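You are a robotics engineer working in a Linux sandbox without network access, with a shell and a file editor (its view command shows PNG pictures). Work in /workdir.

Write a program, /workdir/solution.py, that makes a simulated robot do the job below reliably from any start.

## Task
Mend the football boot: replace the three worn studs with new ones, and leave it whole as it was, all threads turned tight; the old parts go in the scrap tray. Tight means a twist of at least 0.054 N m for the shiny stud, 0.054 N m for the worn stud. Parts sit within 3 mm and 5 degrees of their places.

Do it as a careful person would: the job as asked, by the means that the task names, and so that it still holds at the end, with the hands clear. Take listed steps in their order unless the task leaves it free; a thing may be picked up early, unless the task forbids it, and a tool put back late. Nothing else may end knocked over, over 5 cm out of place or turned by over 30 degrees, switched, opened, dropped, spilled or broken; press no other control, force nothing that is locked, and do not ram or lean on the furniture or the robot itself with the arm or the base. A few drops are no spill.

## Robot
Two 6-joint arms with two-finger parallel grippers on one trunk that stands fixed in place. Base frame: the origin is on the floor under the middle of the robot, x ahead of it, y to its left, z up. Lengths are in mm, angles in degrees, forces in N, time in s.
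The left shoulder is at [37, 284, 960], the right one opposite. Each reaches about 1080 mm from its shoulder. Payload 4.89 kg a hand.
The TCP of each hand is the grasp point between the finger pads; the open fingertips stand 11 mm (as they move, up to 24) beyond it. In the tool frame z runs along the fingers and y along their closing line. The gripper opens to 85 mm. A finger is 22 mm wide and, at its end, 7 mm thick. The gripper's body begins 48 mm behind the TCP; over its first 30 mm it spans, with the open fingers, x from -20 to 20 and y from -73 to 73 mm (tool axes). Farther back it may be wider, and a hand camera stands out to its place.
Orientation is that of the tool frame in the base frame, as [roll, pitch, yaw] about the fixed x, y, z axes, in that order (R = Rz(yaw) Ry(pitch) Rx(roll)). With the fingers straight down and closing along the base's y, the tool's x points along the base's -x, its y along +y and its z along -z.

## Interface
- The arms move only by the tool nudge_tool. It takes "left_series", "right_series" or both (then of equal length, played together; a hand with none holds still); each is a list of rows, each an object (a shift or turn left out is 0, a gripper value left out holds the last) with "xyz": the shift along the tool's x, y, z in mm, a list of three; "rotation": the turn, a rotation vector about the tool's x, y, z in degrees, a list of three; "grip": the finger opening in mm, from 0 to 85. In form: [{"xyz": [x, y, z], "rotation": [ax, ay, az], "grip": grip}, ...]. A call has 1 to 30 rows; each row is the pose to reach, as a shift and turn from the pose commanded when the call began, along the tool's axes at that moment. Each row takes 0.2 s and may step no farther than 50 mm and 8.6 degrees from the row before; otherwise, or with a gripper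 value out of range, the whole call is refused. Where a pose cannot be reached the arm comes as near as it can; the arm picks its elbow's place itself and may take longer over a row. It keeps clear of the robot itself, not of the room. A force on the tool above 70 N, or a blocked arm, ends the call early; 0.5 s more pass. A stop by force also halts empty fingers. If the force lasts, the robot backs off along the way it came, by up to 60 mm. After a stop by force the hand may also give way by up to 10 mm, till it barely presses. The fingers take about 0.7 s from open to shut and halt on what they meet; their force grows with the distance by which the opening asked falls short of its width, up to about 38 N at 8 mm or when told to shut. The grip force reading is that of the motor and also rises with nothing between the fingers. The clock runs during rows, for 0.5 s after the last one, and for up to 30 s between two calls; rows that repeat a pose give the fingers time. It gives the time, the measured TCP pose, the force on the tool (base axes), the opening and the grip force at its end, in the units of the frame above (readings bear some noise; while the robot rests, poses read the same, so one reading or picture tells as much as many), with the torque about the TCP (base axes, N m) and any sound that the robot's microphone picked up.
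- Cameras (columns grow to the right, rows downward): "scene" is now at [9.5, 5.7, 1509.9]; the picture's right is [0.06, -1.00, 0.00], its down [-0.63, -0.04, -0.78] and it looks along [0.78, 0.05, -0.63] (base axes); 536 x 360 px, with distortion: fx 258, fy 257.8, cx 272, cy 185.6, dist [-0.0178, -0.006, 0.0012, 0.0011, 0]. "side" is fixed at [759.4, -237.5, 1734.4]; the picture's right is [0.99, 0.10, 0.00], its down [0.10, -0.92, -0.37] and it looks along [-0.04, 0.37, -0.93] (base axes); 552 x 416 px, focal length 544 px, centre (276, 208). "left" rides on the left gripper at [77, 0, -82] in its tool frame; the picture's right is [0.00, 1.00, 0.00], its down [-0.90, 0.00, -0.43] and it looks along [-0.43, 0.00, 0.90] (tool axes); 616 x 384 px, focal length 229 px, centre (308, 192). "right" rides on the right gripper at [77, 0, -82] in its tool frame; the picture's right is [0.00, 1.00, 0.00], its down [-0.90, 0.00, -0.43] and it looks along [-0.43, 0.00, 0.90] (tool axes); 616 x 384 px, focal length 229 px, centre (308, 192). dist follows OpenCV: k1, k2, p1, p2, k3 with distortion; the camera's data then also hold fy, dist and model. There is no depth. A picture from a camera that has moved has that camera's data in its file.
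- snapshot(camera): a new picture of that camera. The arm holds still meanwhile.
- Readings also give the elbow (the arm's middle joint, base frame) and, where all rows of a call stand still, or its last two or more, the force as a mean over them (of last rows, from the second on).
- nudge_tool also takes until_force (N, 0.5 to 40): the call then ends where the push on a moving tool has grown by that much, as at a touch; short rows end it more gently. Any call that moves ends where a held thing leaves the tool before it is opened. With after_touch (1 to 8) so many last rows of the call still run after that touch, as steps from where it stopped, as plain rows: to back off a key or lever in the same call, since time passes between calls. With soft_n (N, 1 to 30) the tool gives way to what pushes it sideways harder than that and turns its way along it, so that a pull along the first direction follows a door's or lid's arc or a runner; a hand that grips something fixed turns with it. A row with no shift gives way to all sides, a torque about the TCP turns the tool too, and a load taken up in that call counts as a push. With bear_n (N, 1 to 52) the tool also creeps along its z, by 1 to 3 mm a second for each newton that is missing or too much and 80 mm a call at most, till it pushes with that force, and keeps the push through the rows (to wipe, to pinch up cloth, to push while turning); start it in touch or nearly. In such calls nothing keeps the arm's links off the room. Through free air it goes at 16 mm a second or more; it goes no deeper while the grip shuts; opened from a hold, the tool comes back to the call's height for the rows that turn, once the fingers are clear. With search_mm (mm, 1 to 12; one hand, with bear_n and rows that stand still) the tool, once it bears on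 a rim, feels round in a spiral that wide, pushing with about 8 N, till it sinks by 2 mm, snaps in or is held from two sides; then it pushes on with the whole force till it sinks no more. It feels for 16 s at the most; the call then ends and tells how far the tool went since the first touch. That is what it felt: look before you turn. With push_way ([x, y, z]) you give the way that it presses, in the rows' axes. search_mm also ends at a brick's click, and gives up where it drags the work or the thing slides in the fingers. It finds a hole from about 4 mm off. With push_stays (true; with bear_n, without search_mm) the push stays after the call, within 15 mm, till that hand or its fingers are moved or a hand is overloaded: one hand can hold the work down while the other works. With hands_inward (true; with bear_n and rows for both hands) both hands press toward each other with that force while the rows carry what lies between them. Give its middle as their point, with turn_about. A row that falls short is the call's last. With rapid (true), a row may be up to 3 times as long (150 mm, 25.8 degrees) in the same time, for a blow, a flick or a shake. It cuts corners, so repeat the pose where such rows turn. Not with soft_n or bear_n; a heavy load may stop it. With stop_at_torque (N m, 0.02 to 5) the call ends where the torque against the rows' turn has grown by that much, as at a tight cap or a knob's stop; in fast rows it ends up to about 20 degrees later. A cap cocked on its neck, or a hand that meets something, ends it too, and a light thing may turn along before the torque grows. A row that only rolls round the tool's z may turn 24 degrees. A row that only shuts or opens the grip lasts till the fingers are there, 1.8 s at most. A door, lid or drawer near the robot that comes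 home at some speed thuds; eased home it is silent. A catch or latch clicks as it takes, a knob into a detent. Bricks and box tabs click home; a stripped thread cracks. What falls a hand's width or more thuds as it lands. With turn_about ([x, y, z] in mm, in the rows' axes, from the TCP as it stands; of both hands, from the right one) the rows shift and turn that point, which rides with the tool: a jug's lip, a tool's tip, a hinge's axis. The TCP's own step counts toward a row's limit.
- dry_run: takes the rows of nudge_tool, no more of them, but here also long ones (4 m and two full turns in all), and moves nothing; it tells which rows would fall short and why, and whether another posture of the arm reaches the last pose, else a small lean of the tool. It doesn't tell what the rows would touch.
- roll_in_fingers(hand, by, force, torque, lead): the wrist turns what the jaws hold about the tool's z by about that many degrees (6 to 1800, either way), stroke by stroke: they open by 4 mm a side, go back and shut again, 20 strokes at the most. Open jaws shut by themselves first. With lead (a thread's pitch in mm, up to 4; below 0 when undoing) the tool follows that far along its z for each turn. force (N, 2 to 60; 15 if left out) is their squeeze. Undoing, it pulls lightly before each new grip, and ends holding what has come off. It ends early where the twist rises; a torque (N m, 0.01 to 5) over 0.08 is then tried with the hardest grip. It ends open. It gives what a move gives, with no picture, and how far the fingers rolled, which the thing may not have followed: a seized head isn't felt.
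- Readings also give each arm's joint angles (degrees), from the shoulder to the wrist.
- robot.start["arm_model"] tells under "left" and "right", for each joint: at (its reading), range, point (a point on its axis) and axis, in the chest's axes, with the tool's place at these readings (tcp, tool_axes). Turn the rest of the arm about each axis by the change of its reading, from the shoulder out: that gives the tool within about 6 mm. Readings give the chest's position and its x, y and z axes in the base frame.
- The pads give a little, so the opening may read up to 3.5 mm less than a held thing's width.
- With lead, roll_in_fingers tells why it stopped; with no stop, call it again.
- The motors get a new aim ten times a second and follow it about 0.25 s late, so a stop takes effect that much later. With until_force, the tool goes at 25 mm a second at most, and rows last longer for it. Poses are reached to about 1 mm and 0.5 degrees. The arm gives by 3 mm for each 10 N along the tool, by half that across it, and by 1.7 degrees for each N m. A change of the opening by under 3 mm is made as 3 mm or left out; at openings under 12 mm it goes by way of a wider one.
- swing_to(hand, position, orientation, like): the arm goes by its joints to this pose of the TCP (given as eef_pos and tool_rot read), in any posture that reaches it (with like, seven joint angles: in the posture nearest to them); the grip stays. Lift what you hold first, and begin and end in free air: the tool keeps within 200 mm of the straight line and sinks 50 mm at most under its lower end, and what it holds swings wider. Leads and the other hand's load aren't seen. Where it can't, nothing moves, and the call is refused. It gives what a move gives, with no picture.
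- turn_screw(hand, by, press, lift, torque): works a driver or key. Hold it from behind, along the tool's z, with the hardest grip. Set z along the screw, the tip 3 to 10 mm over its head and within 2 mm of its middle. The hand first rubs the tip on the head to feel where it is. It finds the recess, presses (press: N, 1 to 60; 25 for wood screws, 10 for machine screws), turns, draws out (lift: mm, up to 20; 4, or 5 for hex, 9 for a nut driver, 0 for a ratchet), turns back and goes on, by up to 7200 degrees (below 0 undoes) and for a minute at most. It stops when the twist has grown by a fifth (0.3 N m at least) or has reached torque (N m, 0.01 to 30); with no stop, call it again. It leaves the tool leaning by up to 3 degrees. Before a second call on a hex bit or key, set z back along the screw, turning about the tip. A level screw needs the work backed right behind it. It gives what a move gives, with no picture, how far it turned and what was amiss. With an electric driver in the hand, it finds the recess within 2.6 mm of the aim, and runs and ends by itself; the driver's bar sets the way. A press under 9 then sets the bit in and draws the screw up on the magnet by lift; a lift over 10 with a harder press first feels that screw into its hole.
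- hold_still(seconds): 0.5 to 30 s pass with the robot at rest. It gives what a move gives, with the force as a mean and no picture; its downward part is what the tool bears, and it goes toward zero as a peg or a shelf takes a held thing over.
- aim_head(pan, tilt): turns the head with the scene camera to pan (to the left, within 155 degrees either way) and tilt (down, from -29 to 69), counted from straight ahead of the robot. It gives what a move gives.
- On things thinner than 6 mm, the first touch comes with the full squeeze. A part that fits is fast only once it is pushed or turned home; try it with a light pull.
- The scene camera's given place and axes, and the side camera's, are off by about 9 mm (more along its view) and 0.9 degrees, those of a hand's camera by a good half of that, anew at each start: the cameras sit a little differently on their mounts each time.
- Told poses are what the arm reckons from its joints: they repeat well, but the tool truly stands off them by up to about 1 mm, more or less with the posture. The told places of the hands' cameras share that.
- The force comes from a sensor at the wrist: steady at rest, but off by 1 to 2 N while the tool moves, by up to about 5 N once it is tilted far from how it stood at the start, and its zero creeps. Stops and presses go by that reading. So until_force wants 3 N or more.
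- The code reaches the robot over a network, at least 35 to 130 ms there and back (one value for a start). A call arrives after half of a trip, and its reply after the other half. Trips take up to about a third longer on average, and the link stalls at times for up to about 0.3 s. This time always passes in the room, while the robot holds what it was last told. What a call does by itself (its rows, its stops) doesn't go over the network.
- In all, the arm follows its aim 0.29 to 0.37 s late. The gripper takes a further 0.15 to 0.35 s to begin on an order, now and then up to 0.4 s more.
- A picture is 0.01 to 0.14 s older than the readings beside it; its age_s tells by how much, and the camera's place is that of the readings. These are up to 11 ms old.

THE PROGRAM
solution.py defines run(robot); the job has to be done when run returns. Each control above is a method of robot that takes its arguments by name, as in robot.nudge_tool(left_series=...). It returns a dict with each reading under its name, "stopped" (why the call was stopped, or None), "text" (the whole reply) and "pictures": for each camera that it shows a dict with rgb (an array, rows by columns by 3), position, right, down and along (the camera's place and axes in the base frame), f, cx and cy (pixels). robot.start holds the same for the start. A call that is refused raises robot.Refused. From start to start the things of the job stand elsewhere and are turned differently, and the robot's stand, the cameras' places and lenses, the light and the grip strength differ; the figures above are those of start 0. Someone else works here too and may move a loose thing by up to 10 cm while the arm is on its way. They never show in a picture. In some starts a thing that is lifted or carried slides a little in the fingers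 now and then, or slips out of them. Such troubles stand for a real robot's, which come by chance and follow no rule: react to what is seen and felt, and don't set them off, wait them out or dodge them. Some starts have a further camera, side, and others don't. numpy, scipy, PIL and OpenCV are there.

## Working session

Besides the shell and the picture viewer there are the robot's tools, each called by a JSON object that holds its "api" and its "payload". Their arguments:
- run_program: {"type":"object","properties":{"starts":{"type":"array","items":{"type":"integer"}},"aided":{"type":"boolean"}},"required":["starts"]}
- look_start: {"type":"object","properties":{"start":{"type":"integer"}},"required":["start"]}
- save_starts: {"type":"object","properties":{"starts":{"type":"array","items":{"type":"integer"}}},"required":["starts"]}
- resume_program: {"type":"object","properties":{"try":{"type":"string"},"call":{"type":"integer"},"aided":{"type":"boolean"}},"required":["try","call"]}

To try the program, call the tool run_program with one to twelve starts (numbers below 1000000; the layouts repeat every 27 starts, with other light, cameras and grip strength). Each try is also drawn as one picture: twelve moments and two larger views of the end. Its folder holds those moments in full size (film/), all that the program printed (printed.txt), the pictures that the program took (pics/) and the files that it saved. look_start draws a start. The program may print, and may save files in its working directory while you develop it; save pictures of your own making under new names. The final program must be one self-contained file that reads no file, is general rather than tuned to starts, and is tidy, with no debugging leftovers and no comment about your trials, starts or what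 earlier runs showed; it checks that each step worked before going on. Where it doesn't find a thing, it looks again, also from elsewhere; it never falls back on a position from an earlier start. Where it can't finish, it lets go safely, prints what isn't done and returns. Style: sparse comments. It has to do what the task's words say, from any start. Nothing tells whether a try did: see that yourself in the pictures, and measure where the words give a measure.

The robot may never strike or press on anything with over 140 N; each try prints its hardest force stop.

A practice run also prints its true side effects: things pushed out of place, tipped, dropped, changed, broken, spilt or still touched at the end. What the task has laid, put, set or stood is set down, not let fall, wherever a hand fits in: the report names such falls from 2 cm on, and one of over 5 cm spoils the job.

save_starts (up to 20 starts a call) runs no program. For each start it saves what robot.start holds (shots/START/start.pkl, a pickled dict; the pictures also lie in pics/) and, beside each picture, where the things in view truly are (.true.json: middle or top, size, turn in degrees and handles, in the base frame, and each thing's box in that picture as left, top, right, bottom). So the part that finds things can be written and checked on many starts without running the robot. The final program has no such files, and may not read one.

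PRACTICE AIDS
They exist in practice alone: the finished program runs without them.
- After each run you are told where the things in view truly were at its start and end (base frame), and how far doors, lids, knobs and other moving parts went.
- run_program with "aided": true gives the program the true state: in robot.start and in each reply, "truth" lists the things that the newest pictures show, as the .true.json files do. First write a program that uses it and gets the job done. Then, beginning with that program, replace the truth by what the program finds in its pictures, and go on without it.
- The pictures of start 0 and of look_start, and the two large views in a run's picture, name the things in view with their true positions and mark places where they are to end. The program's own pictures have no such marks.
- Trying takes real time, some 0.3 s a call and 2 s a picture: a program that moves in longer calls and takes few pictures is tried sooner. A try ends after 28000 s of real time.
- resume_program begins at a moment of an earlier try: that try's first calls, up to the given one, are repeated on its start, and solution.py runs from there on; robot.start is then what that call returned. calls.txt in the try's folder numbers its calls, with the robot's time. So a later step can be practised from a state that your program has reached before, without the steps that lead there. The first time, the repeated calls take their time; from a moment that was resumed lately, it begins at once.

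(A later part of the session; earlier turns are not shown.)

View /workdir/v/m.png

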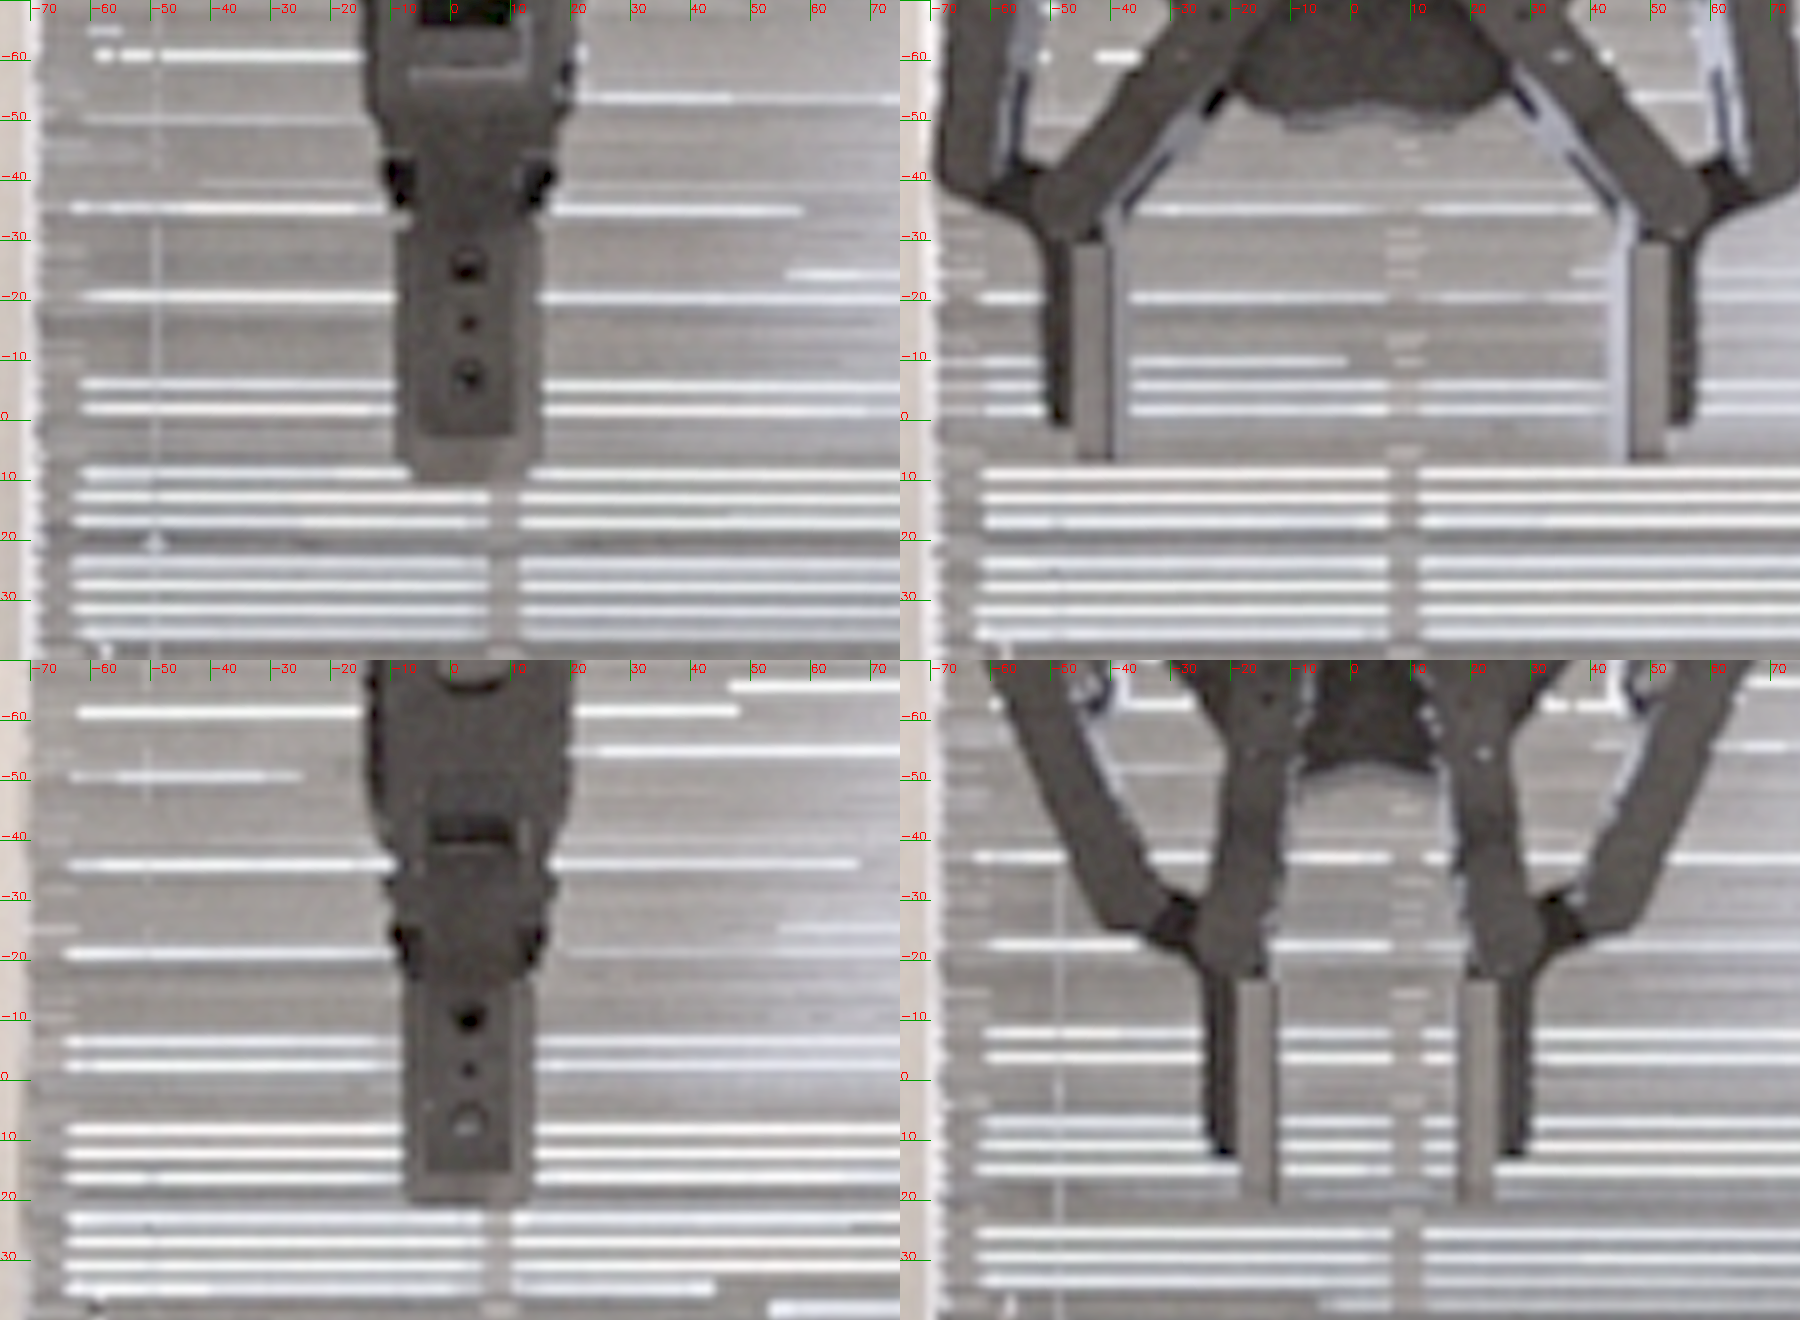

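```bash
cd /workdir; ls; ls src dev 2>/dev/null; wc -l src/*.py; cat src/a_core.py
```

```text
dev
pics
runs
shots
solution.py
src
start0
v
dev:
base.py
benches
cam.py
crops.py
data.py
e1.py
e2.py
e3.py
e4.py
e5.py
e6.py
e7.py
e8.py
handfig.py
handfig2.py
hooks.py
lens.pkl
lens_ba.pkl
lib.py
m2.py
ml.py
mont.py
summ.py
t1.py
t_b.py
t_c.py
t_cal.py
t_crop2.py
t_dim.py
t_fing.py
t_list.py
t_p.py
t_pad.py
t_plan.py
t_rect.py
t_sc.py
t_st.py
t_st2.py
t_st3.py

src:
a_core.py
b_fit.py
c_calib.py
d_scene.py
e_plan.py
  308 src/a_core.py
  180 src/b_fit.py
   71 src/c_calib.py
  326 src/d_scene.py
  194 src/e_plan.py
 1079 total
"""Replaces the worn studs of a football boot that stands, sole up, on its last."""
import copy
import functools
import itertools

import cv2
import numpy as np
from scipy.optimize import least_squares
from scipy.spatial.transform import Rotation

UP = np.array([0.0, 0.0, 1.0])
WORN_STUDS = 3
FLATS, HEXAGON, THREAD, PITCH = 16.0, 9.7, 4.8, 0.8     # a stud: across flats, lengths, thread pitch


class Trouble(Exception):
    """A step did not work."""


# ---------------------------------------------------------------- geometry

def turn(axis, degrees):
    return Rotation.from_rotvec(np.asarray(degrees, float)[..., None] * axis, degrees=True).as_matrix()


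def unit(v):
    return v / np.linalg.norm(v, axis=-1, keepdims=True)


def heading(degrees):
    angle = np.radians(degrees)
    return np.stack([np.cos(angle), np.sin(angle), np.zeros_like(angle)], -1)


def bearing(v):
    return np.degrees(np.arctan2(v[..., 1], v[..., 0]))


def dot(a, b):
    return np.sum(a * b, -1)


def length(v):
    return np.linalg.norm(v, axis=-1)


def grid(*ranges):
    return np.array(list(itertools.product(*ranges)), float)


def angle_between(Ra, Rb):
    return np.degrees(np.arccos(np.clip((np.sum(Ra * Rb, (-2, -1)) - 1) / 2, -1, 1)))


def between(a, b):
    return np.degrees(np.arccos(np.clip(dot(a, b), -1, 1)))


class Thing:
    """A shape at a place."""

    def __init__(self, shape, place, axes, score=0.0):
        self.shape, self.place, self.axes, self.score = shape, place, axes, score

    def at(self, local):
        return self.place + np.asarray(local, float) @ self.axes.T

    def seen_from(self, p, R):
        return Thing(self.shape, (self.place - p) @ R, R.T @ self.axes, self.score)

    def carried_by(self, p, R):
        return Thing(self.shape, p + R @ self.place, R @ self.axes, self.score)


# ---------------------------------------------------------------- the hand

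def hand_axes(yaw, pitch=0.0, roll=0.0):
    """Fingers down, the camera on the side opposite to heading(yaw); pitch tips the fingers toward that heading."""
    return turn(UP, yaw) @ turn([0, 1, 0], -pitch) @ turn([1, 0, 0], roll) @ np.diag([-1.0, 1.0, -1.0])


def fingertip(opening):
    """How far the fingertips stand beyond the TCP; they move on an arc."""
    return float(np.sqrt(57.5 ** 2 - (opening / 2 - 5.7) ** 2) - 33.0)


def finger_boxes(opening, margin=0.0):
    """The fingers and the gripper's body as boxes (x, y, z spans) in the tool's frame."""
    tip, half = fingertip(opening), opening / 2
    boxes = [((-18, 18), (-40, 40), (-92, -48))]
    for x, y, z in (((-11, 11), (half, half + 7), (tip - 38, tip)),
                    ((-11, 11), (half + 7, half + 12), (tip - 38, tip - 7)),
                    ((-13, 13), (half, half + 28), (tip - 52, tip - 40)),
                    ((-17, 17), (half - 4, min(half + 36, 73)), (-62, tip - 52)),
                    ((-17, 17), (half - 4, min(half + 50, 73)), (-92, -62))):
        boxes += [(x, y, z), (x, (-y[1], -y[0]), z)]
    return np.array(boxes, float) + [-margin, margin]


@functools.lru_cache(None)
def hand_balls(opening, spacing):
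    """The whole hand, with its camera, as places in the tool's frame and their radii."""
    points = []
    for box in [*finger_boxes(opening), ((-54, -32), (-18, 18), (-120, -80))]:
        step = spacing if box[2][1] > 0 else max(2 * spacing, 13)
        points.append(grid(*(np.linspace(a, b, int(np.ceil((b - a) / step)) + 1) for a, b in box)))
    balls = [(*point, 0) for point in np.vstack(points)]
    balls += [(x, y, z, 3) for x, z in ((60, -86), (80, -77), (88, -90), (95, -103), (75, -113)) for y in (-18, 0, 18)]
    balls += [(45, 0, -117, 13), (60, 0, -112, 13)] + [(0, 0, z, 38) for z in range(-100, -241, -20)]
    return np.array(balls, np.float32)


# ---------------------------------------------------------------- arms

class Arm:
    """One arm: its kinematics, and the pose that it was last told."""

    def __init__(self, robot, side):
        self.robot, self.side = robot, side
        model = robot.start["arm_model"][side]
        joint, axis = np.array(model["point"]), np.array(model["axis"])
        self.base = joint[0] + robot.start["chest position"]
        across = axis[1]
        in_plane = lambda v: np.linalg.norm(v - across * (v @ across))
        self.upper, self.fore = in_plane(joint[3] - joint[1]), in_plane(joint[4] - joint[3])
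        self.offset = (joint[5] - joint[0]) @ across
        tool_z = np.array(model["tool_axes"][2])
        self.hand = (model["tcp"] - joint[5]) @ tool_z
        self.link = abs((joint[6] - joint[5]) @ axis[5])
        self.roll_limit = model["range"][6][1]
        self.lens = np.zeros(6)
        self.calibrated = self.parked = False
        self.held = None
        self.read(robot.start)
        self.grip = self.width
        self.sync()

    def read(self, reply):
        self.reply = reply
        self.at = np.array(reply[self.side + "_eef_pos"], float)
        self.axes = Rotation.from_euler("xyz", reply[self.side + "_tool_rot"], degrees=True).as_matrix()
        self.force = np.array(reply[self.side + "_contact_force"], float)
        self.torque = np.array(reply[self.side + "_wrist_torque"], float)
        self.width = reply[self.side + "_width"]

    def sync(self):
        self.p, self.R = self.at.copy(), self.axes.copy()

    def posture(self, p, R):
        """Angles (swing, pitch, side, roll), the spare reach in mm, and places along the wrist and forearm."""
        z = R[..., 2]
        wrist = p - self.hand * z
        d = wrist - self.base
        swing = bearing(d) - np.degrees(np.arcsin(np.clip(self.offset / length(d[..., :2]), -1, 1)))
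        out, across = heading(swing), heading(swing + 90)
        pitch = np.arctan2(dot(z, out), -z[..., 2])
        link = np.cos(pitch)[..., None] * out + np.sin(pitch)[..., None] * UP
        roll = np.arctan2(dot(link, R[..., 1]), -dot(link, R[..., 0]))
        bend = wrist - self.link * link
        inner = bend - self.offset * across
        span = length(inner - self.base)
        rise = np.arccos(np.clip((span ** 2 + self.fore ** 2 - self.upper ** 2) / (2 * span * self.fore), -1, 1))[..., None]
        back = unit(self.base - inner)
        forearm = np.cos(rise) * back + np.sin(rise) * np.cross(across, back)
        places = [wrist, (wrist + bend) / 2, bend, (bend + inner) / 2] + [inner + forearm * far for far in range(0, 241, 60)]
        angles = np.stack([swing, *np.degrees([pitch, np.arcsin(np.clip(dot(z, across), -1, 1)), roll])], -1)
        return angles, self.upper + self.fore - span, np.stack(places, -2)

    def reaches(self, p, R, spare=12.0):
        angles, left, _ = self.posture(p, R)
        pitch, side, roll = angles[..., 1], np.abs(angles[..., 2]), np.abs(angles[..., 3])
        return (left > spare) & (side < 68) & (pitch > -45) & (pitch < 95) & (roll < self.roll_limit - 4)

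    def line(self, start, goal, step=40.0, swing=7.5):
        """Places and axes along a straight line, turning the way that the wrist's joints allow."""
        a, b = self.posture(*start)[0], self.posture(*goal)[0]
        count = int(length(goal[0] - start[0]) / step) + 1
        while True:
            share = np.linspace(0, 1, count + 1)[:, None]
            q = (a + (b - a) * share).T
            axes = hand_axes(*q[:3]) @ turn(UP, q[3])
            worst = angle_between(axes[1:], axes[:-1]).max()
            if worst <= swing:
                return (start[0] + (goal[0] - start[0]) * share)[1:], axes[1:]
            count = max(count + 1, int(count * worst / swing))

    def go(self, p, R=None, step=40.0, **options):
        return self.play(list(zip(*self.line((self.p, self.R), (p, self.R if R is None else R), step))), **options)

    def play(self, poses, **options):
        """Runs (place, axes[, opening]) rows; returns why they stopped, or None."""
        for first in range(0, len(poses), 30):
            part, rows = poses[first:first + 30], []
            for pose in part:
                row = {"xyz": (self.R.T @ (pose[0] - self.p)).tolist(),
                       "rotation": Rotation.from_matrix(self.R.T @ pose[1]).as_rotvec(degrees=True).tolist()}
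                if len(pose) > 2:
                    row["grip"] = self.grip = float(pose[2])
                rows.append(row)
            self.read(self.robot.nudge_tool(**{self.side + "_series": rows}, **options))
            if self.reply["stopped"]:
                self.sync()
                return self.reply["stopped"]
            self.p, self.R = part[-1][0].copy(), part[-1][1].copy()
        return None

    def settle(self, p, R):
        """Takes out what is left between the pose wanted and the pose read; the hand must be free of contact."""
        for _ in range(3):
            self.sync()
            if length(p - self.at) < 0.3 and angle_between(R, self.axes) < 0.3:
                break
            self.go(p, R)
        self.p, self.R = p.copy(), R.copy()

        return self.play([(self.p, self.R, opening)])

    def rest(self, seconds=0.6):
        self.read(self.robot.hold_still(seconds=seconds))
        return self.force

    def look(self):
        return View(self.robot.snapshot(camera=self.side)["pictures"][self.side], self)


# ---------------------------------------------------------------- cameras

class View:
    """A picture with its camera; a hand's camera is corrected by its arm's calibration."""

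    def __init__(self, picture, arm=None):
        self.rgb, self.arm = picture["rgb"], arm
        self.told_place = np.array(picture["position"], float)
        told = np.array([picture["right"], picture["down"], picture["along"]], float).T
        self.told_axes = Rotation.from_matrix(told).as_matrix()
        self.focal = np.array([picture["f"], picture.get("fy", picture["f"])])
        self.centre = np.array([picture["cx"], picture["cy"]]) - 0.5
        self.dist = picture.get("dist")
        self.maps = {}
        self.aim(arm.lens if arm else np.zeros(6))
        if arm:
            self.tool, self.opening = (arm.at.copy(), arm.axes.copy()), arm.width

    def aim(self, lens):
        self.maps.pop("open", None)
        self.place = self.told_place + self.told_axes @ lens[:3]
        self.axes = self.told_axes @ Rotation.from_rotvec(lens[3:], degrees=True).as_matrix()

    def pixels(self, points):
        local = (points - self.place) @ self.axes
        return local[..., :2] / np.maximum(local[..., 2:], 1e-3) * self.focal + self.centre

    def rays(self, pixels):
        flat = (np.asarray(pixels, float) - self.centre) / self.focal
        if self.dist is not None:
            flat = cv2.undistortPoints(flat.reshape(-1, 1, 2), np.eye(3), np.array(self.dist, float)).reshape(flat.shape)
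        return unit(np.concatenate([flat, np.ones_like(flat[..., :1])], -1) @ self.axes.T)

    def on_plane(self, pixels, z):
        rays = self.rays(pixels)
        return self.place + rays * ((z - self.place[2]) / np.minimum(rays[..., 2:], -1e-3))

    def shows(self, point, margin=10):
        """Whether a point lies well inside the part of the picture that the fingers leave free."""
        x, y = np.rint(self.pixels(point)).astype(int)
        rows, columns = self.rgb.shape[:2]
        return ((point - self.place) @ self.axes[:, 2] > 40 and 14 <= x < columns - 14 and 14 <= y < rows - 14
                and self.open_area()[y - margin:y + margin + 1, x - margin:x + margin + 1].all())

    def open_area(self):
        """Marks the pixels that the hand's own fingers leave free."""
        if "open" not in self.maps:
            free = np.ones(self.rgb.shape[:2], np.uint8)
            for box in finger_boxes(self.opening, 3.0) if self.arm else ():
                corners = self.tool[0] + grid(*box) @ self.tool[1].T
                cv2.fillConvexPoly(free, cv2.convexHull(np.clip(self.pixels(corners), -3000, 3000).astype(np.int32)), 0)
            self.maps["open"] = free > 0
        return self.maps["open"]

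    def likeness(self, shiny):
        """From -1 to 1: how much each pixel looks like bright steel, or else like a worn stud's dark brown."""
        name = "steel" if shiny else "brown"
        if name not in self.maps:
            rgb = cv2.GaussianBlur(self.rgb.astype(np.float32), (0, 0), 0.6)
            spread, (red, green, blue) = np.ptp(rgb, axis=2), cv2.split(rgb + 1)
            white = np.clip(rgb.min(2) - spread / 2, 0, 255)
            if shiny:
                signs = [(0.28 - spread / (rgb.max(2) + 5)) / 0.12,
                         np.maximum(white - cv2.medianBlur(white.astype(np.uint8), 61), 0) / 35]
            else:
                signs = [(0.75 - blue / red) / 0.15, (green / red - 0.45) / 0.12, (135 - red) / 25]
            self.maps[name] = np.clip(np.min(signs, 0), -1, 1)
        return self.maps[name]

    def edges(self, blur):
        if blur not in self.maps:
            self.maps[blur] = cv2.GaussianBlur(self.edges(0), (0, 0), blur) if blur else edge_field(self.rgb)
        return self.maps[blur]


def edge_field(rgb):
    """Per pixel, the strength of the colour edge, as a vector at twice the angle of its normal."""
    shade = cv2.GaussianBlur(np.sqrt(rgb.astype(np.float32) / 255), (0, 0), 0.5)
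    dx, dy = (cv2.Scharr(shade, -1, a, 1 - a) / 32 for a in (1, 0))
    xx, yy, xy = (cv2.transform(a * b, np.ones((1, 3))) for a, b in ((dx, dx), (dy, dy), (dx, dy)))
    nearby = cv2.GaussianBlur(xx + yy, (0, 0), 1.3) + 0.02 ** 2
    return np.dstack([(xx - yy) / nearby, 2 * xy / nearby])
```

```bash
cd /workdir; cat src/b_fit.py src/c_calib.py
```

```text
# ---------------------------------------------------------------- fitting shapes to pictures

class Shape:
    """Short pieces of a thing's edges: place, direction times length, and the normals of the two faces that meet."""

    def __init__(self, pieces, hider=None):
        self.pieces, self.hider = pieces, hider
        self.place, self.run, self.left, self.right = (np.array([p[k] for p in pieces], np.float32) for k in range(4))
        self.smooth = np.array([p[4] for p in pieces])

    def match(self, views, places, axes, blur=0):
        """How well the edges show in the views, for each of the poses."""
        places, axes = places.astype(np.float32), np.broadcast_to(axes, (len(places), 3, 3)).astype(np.float32)
        found = total = 0.0
        for view in views:
            turned = (view.axes.T @ axes).astype(np.float32)
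            at = self.place @ turned.transpose(0, 2, 1) + ((places - view.place) @ view.axes).astype(np.float32)[:, None]
            run = self.run @ turned.transpose(0, 2, 1)
            eye = np.einsum("nij,ni->nj", axes, view.place - places).astype(np.float32)
            a, b = (eye @ face.T > np.sum(face * self.place, 1) for face in (self.left, self.right))
            shown = np.where(self.smooth, a ^ b, a | b)
            if self.hider:
                shown &= ~self.hider(self.place, eye)
            depth = np.maximum(at[..., 2], 1.0)
            x, y = at[..., 0] / depth, at[..., 1] / depth
            dx, dy = run[..., 0] - x * run[..., 2], run[..., 1] - y * run[..., 2]
            size = np.hypot(dx, dy) + 1e-6
            focal, centre = view.focal.astype(np.float32), view.centre.astype(np.float32)
            edge = cv2.remap(view.edges(blur), x * focal[0] + centre[0], y * focal[1] + centre[1], cv2.INTER_LINEAR)
            weight = shown * size / depth
            found = found + np.sum(weight * (edge[..., 0] * (dy * dy - dx * dx) - edge[..., 1] * 2 * dx * dy) / size ** 2, 1)
            total = total + weight.sum(1)
        return found / np.maximum(total, 1e-6)

    def search(self, views, places, axes, blur):
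        """The best of many places."""
        return places[self.match(views, places, axes, blur).argmax()]

    def fit(self, views, place, axes, spread, blurs=(1.5, 0.7, 0.7, 0, 0, 0), count=160, settle=None, frame=np.eye(3)):
        """Climbs from a pose; spread holds the steps along the frame's axes (mm) and about them (degrees)."""
        dice, spread = np.random.default_rng(0), np.array(spread, float)
        for blur in blurs:
            steps = dice.normal(size=(count, 6)) * spread
            steps[0] = 0
            places, turned = place + steps[:, :3] @ frame.T, turn(steps[:, 3:] @ frame.T, 1) @ axes
            scores = self.match(views, settle(places, turned) if settle else places, turned, blur)
            best = steps[np.argsort(-scores)[:count // 16]]
            step = (best.mean(0) + best[0]) / 2
            place, axes = place + frame @ step[:3], turn(frame @ step[3:], 1) @ axes
            spread = np.clip(best.std(0) * 1.2, spread * 0.5, spread)
        if settle:
            place = settle(place[None], axes[None])[0]
        return Thing(self, place, axes, float(self.match(views, place[None], axes)[0]))


class Group(Shape):
    """Things that keep their places among each other; each is matched in the views that show it."""

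    def __init__(self, members):
        self.members = members

    def match(self, views, places, axes, blur=0):
        return np.mean([thing.shape.match(near, places + axes @ thing.place, axes @ thing.axes, blur)
                        for thing, near in self.members], 0)


def segment(a, b, left, right, count, smooth=False):
    a, b = np.array(a, float), np.array(b, float)
    return [(a + (b - a) * (k + 0.5) / count, (b - a) / count, left, right, smooth) for k in range(count)]


def prism(low, high, count, smooth=False, rims=(True, True)):
    """The edges of a body between two outlines whose corners run anticlockwise."""
    low, high = np.array(low, float), np.array(high, float)
    faces = unit(np.cross(np.roll(low, -1, 0) - low, high - low))
    pieces = []
    for k in range(len(low)):
        pieces += segment(low[k], high[k], faces[k - 1], faces[k], count[0], smooth)
        for ring, end, drawn in zip((low, high), (-UP, UP), rims):
            if drawn:
                pieces += segment(ring[k], ring[(k + 1) % len(ring)], faces[k], end, count[1])
    return pieces


def ring(radius, z, corners, first=0.0):
    return [radius * heading(first + 360 * k / corners) + z * UP for k in range(corners)]


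def oblong(long, wide, z):
    return [(a * long / 2, b * wide / 2, z) for a, b in ((1, 1), (-1, 1), (-1, -1), (1, -1))]


class StudShape(Shape):
    """The origin is the middle of the hexagon's underside; z points to the tip, a flat faces x."""

    def __init__(self, tip_radius, height, shiny):
        hexagon = [ring(FLATS / np.sqrt(3), z, 6, 30) for z in (0, HEXAGON)]
        cone = ring(7.6, HEXAGON, 16), ring(tip_radius, height, 16)
        thread = [ring(2.3, z, 8) for z in (-THREAD, 0)]
        super().__init__(prism(*hexagon, (3, 3)) + prism(*cone, (3, 1), True, (False, True))
                         + prism(*thread, (2, 1), True, (True, False)), self.hidden)
        self.height, self.shiny = height, shiny
        self.hull = np.vstack([*hexagon, cone[1], thread[0]])
        self.middle = np.array([0.0, 0.0, 0.42 * height])
        faces = [(8 * heading(a) + side * heading(a + 90) + z * UP, heading(a), 22.0)
                 for a, side, z in grid(range(0, 360, 60), (-2.4, 2.4), (2.3, 7.4))]
        faces += [((7.6 + (tip_radius - 7.6) * share) * heading(a) + (HEXAGON + (height - HEXAGON) * share) * UP,
                   unit((height - HEXAGON) * heading(a) + (7.6 - tip_radius) * UP), 1.8 * (height - HEXAGON))
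                  for a, share in grid(range(0, 360, 30), (0.25, 0.75))]
        faces += [(place, way, area) for radius, z, way, area in ((0.65 * tip_radius, height, UP, tip_radius ** 2 / 2),
                                                                  (6.0, 0, -UP, 34.0)) for place in ring(radius, z, 6)]
        self.patches = [np.array(column, np.float32) for column in zip(*faces)]

    def match(self, views, places, axes, blur=0):
        """Adds the faces' colour to the edges; of a shiny stud those faces count that mirror the room above."""
        at, normal = (np.broadcast_to(part @ np.swapaxes(axes, -1, -2), (len(places), *part.shape)) for part in self.patches[:2])
        colour = 0.0
        for view in views:
            sight = unit(view.place - places)[:, None]
            facing = dot(normal, sight)
            counts = np.clip((2 * facing * normal[..., 2] - sight[..., 2]) / 0.4, 0, 1) if self.shiny else 0.7
            pixels = view.pixels(places[:, None] + at).astype(np.float32)
            like = cv2.remap(view.likeness(self.shiny), pixels, None, cv2.INTER_LINEAR)
            colour = colour + (np.maximum(facing, 0) * counts * like) @ self.patches[2]
        return super().match(views, places, axes, blur) + 0.3 * colour / len(views) / 200

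    def hidden(self, points, eye):
        out = np.zeros((len(eye), len(points)), bool)
        for z, radius in ((0, 8.2), (HEXAGON, 7.4), ((HEXAGON + self.height) / 2, 6.3)):
            share = (z - points[:, 2]) / (eye[:, 2:] - points[:, 2] + 1e-3)
            x, y = (points[:, k] + share * (eye[:, k:k + 1] - points[:, k]) for k in (0, 1))
            out |= (share > 1e-3) & (share < 1) & (x * x + y * y < radius ** 2)
        return out


NEW, WORN = StudShape(5.9, 18.8, True), StudShape(7.0, 12.2, False)


def box_shape(size):
    return Shape(prism(oblong(*size[:2], 0), oblong(*size), (1, 16)))


def views_of(views, point, most):
    """The nearest views that show a point."""
    return sorted((v for v in views if v.shows(point)), key=lambda v: length(v.place - point))[:most]


def fit_standing_stud(views, rough, shape):
    place = shape.search(views, rough + grid(range(-6, 7, 2), range(-6, 7, 2), range(-8, 9, 2)), np.eye(3), 0.7)
    return max((shape.fit(views, place, turn(UP, spin), [1, 1, 1, 0, 0, 10]) for spin in (0, 30)), key=lambda f: f.score)


def fit_loose_stud(views, spot, shape, thorough=True):
    """The likeliest pose of a stud on the level of a spot: lying, in a hole, on its tip, or leaning."""
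    def resting(middles, axes):
        places = middles - axes @ shape.middle
        places[:, 2] = middles[:, 2] - (axes[:, 2] @ shape.hull.T).min(1)
        return places

    every = range(0, 360, 20)
    kinds = [(grid(every, [90], [0]), resting, 0, 3), (grid([0], [0], [0, 20, 40]), None, 0, 1),
             (grid([0], [180], [0, 20, 40]), resting, 0, 1), (grid(every, [70, 108, 124], [0, 30]), resting, 6, 4)]
    shifts, fits = grid(range(-6, 7, 2), range(-6, 7, 2), [0]), []
    for angles, settle, tipping, tries in kinds if thorough else kinds[:3]:
        yaw, tilt, spin = angles.T
        axes = np.repeat(turn(UP, yaw) @ turn([0, 1, 0], tilt) @ turn(UP, spin), len(shifts), 0)
        middles = spot + np.tile(shifts, (len(angles), 1))
        scores = shape.match(views, settle(middles, axes) if settle else middles, axes, 0.7).reshape(len(angles), -1)
        for k in np.argsort(-scores.max(1))[:tries if thorough else 1]:
            first = k * len(shifts) + scores[k].argmax()
            fit = shape.fit(views, middles[first], axes[first], [0.9, 0.9, 0.4, tipping, tipping, 8],
                            (0.7, 0.7, 0, 0, 0, 0), 240 if tipping else 96, settle)
            fit.score -= 0.04 if tipping else 0
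            fits.append(fit)
    best = max(fits, key=lambda f: f.score)
    best.score = min(best.score, 1.7 * Shape.match(shape, views, best.place[None], best.axes)[0])
    best.level = spot[2]
    return best


# ---------------------------------------------------------------- calibration

def features(view):
    grey = cv2.createCLAHE(2.0, (6, 4)).apply(cv2.cvtColor(view.rgb, cv2.COLOR_RGB2GRAY))
    spots, marks = cv2.SIFT_create(contrastThreshold=0.02, enable_precise_upscale=True).detectAndCompute(
        grey, view.open_area().astype(np.uint8))
    if len(spots) < 20:
        raise Trouble("a picture shows too little")
    return np.array([s.pt for s in spots]), np.sqrt(marks / marks.sum(1, keepdims=True))


def crossing(places, rays):
    """For pairs of rays: the angle by which they miss, how far off they meet, and the sine between them."""
    gap = places[1] - places[0]
    normal = np.cross(rays[0], rays[1])
    sine = np.maximum(np.linalg.norm(normal, axis=-1), 1e-6)
    far = [np.sum(np.cross(gap, rays[1 - k]) * normal, -1) / sine ** 2 for k in (0, 1)]
    miss = np.sum(gap * normal, -1) / sine / np.hypot(far[0], far[1])
    return miss, np.minimum(*far), sine


def pad_shape(opening):
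    """The edges of the finger pads that the hand's camera sees."""
    tip, pieces, seen = fingertip(opening), [], np.array([1.0, 0.0, 0.0])
    for side in (-1, 1):
        inner, outer = side * opening / 2, side * (opening / 2 + 6.5)
        pieces += segment((-7, inner, tip), (7, inner, tip), seen, seen, 8)
        pieces += segment((-11, inner, tip - 5), (-11, inner, tip - 35), seen, seen, 12)
        pieces += segment((11, outer, tip - 5), (11, outer, tip - 35), seen, seen, 10)
        for x, z in ((9.5, tip - 1.5), (11, tip - 37.5)):
            pieces += segment((x, inner + side, z), (x, outer - side, z), seen, seen, 6)
    return Shape(pieces)


def calibrate(arm, views):
    """Finds how the hand's camera sits: its turn from spots that the views share, its place from the fingers."""
    found, pairs = [features(v) for v in views], []
    for i, j in itertools.combinations(range(len(views)), 2):
        alike = found[i][1] @ found[j][1].T
        best = alike.argmax(1)
        apart = np.sqrt(np.maximum(2 - 2 * np.sort(alike, 1)[:, -2:], 1e-9))
        good = np.flatnonzero((apart[:, 1] < 0.85 * apart[:, 0]) & (alike.argmax(0)[best] == np.arange(len(best))))
        pairs.append((views[i], views[j], found[i][0][good], found[j][0][best[good]]))

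    def meet(lens):
        for v in views:
            v.aim(lens)
        parts = [crossing((a.place, b.place), (a.rays(pa), b.rays(pb))) for a, b, pa, pb in pairs if len(pa)]
        return [np.concatenate(column) for column in zip(*parts)]

    blend = copy.copy(views[0])
    blend.rgb, blend.maps = np.mean([v.rgb for v in views], 0), {}
    pads, (tcp, axes) = pad_shape(blend.opening), blend.tool
    lens, focal = np.zeros(6), blend.focal[0]
    shifts = grid(range(-15, 16, 2), range(-15, 16, 2), range(-27, 28, 3)) @ blend.told_axes.T
    blend.aim(lens)
    lens[:3] = blend.told_axes.T @ (tcp - pads.search([blend], tcp - shifts, axes, 2.0))
    for gate in (10.0, 3.0, 1.2, None):
        blend.aim(lens)
        seen = pads.fit([blend], tcp, axes, [1.2, 1.2, 1.2, 0, 0, 0]).place
        lens[:3] += blend.told_axes.T @ (tcp - seen)
        miss, far, sine = meet(lens)
        if gate:
            keep = (np.abs(miss) * focal < gate) & (far > 80) & (far < 900) & (sine > 0.1)
            if keep.sum() < 40:
                raise Trouble("the %s camera's pictures do not agree" % arm.side)
            lens[3:] = least_squares(lambda x: meet(np.r_[lens[:3], x])[0][keep] * focal, lens[3:],
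                                     loss="cauchy", f_scale=gate / 3).x
    arm.lens, arm.calibrated = lens, True
```

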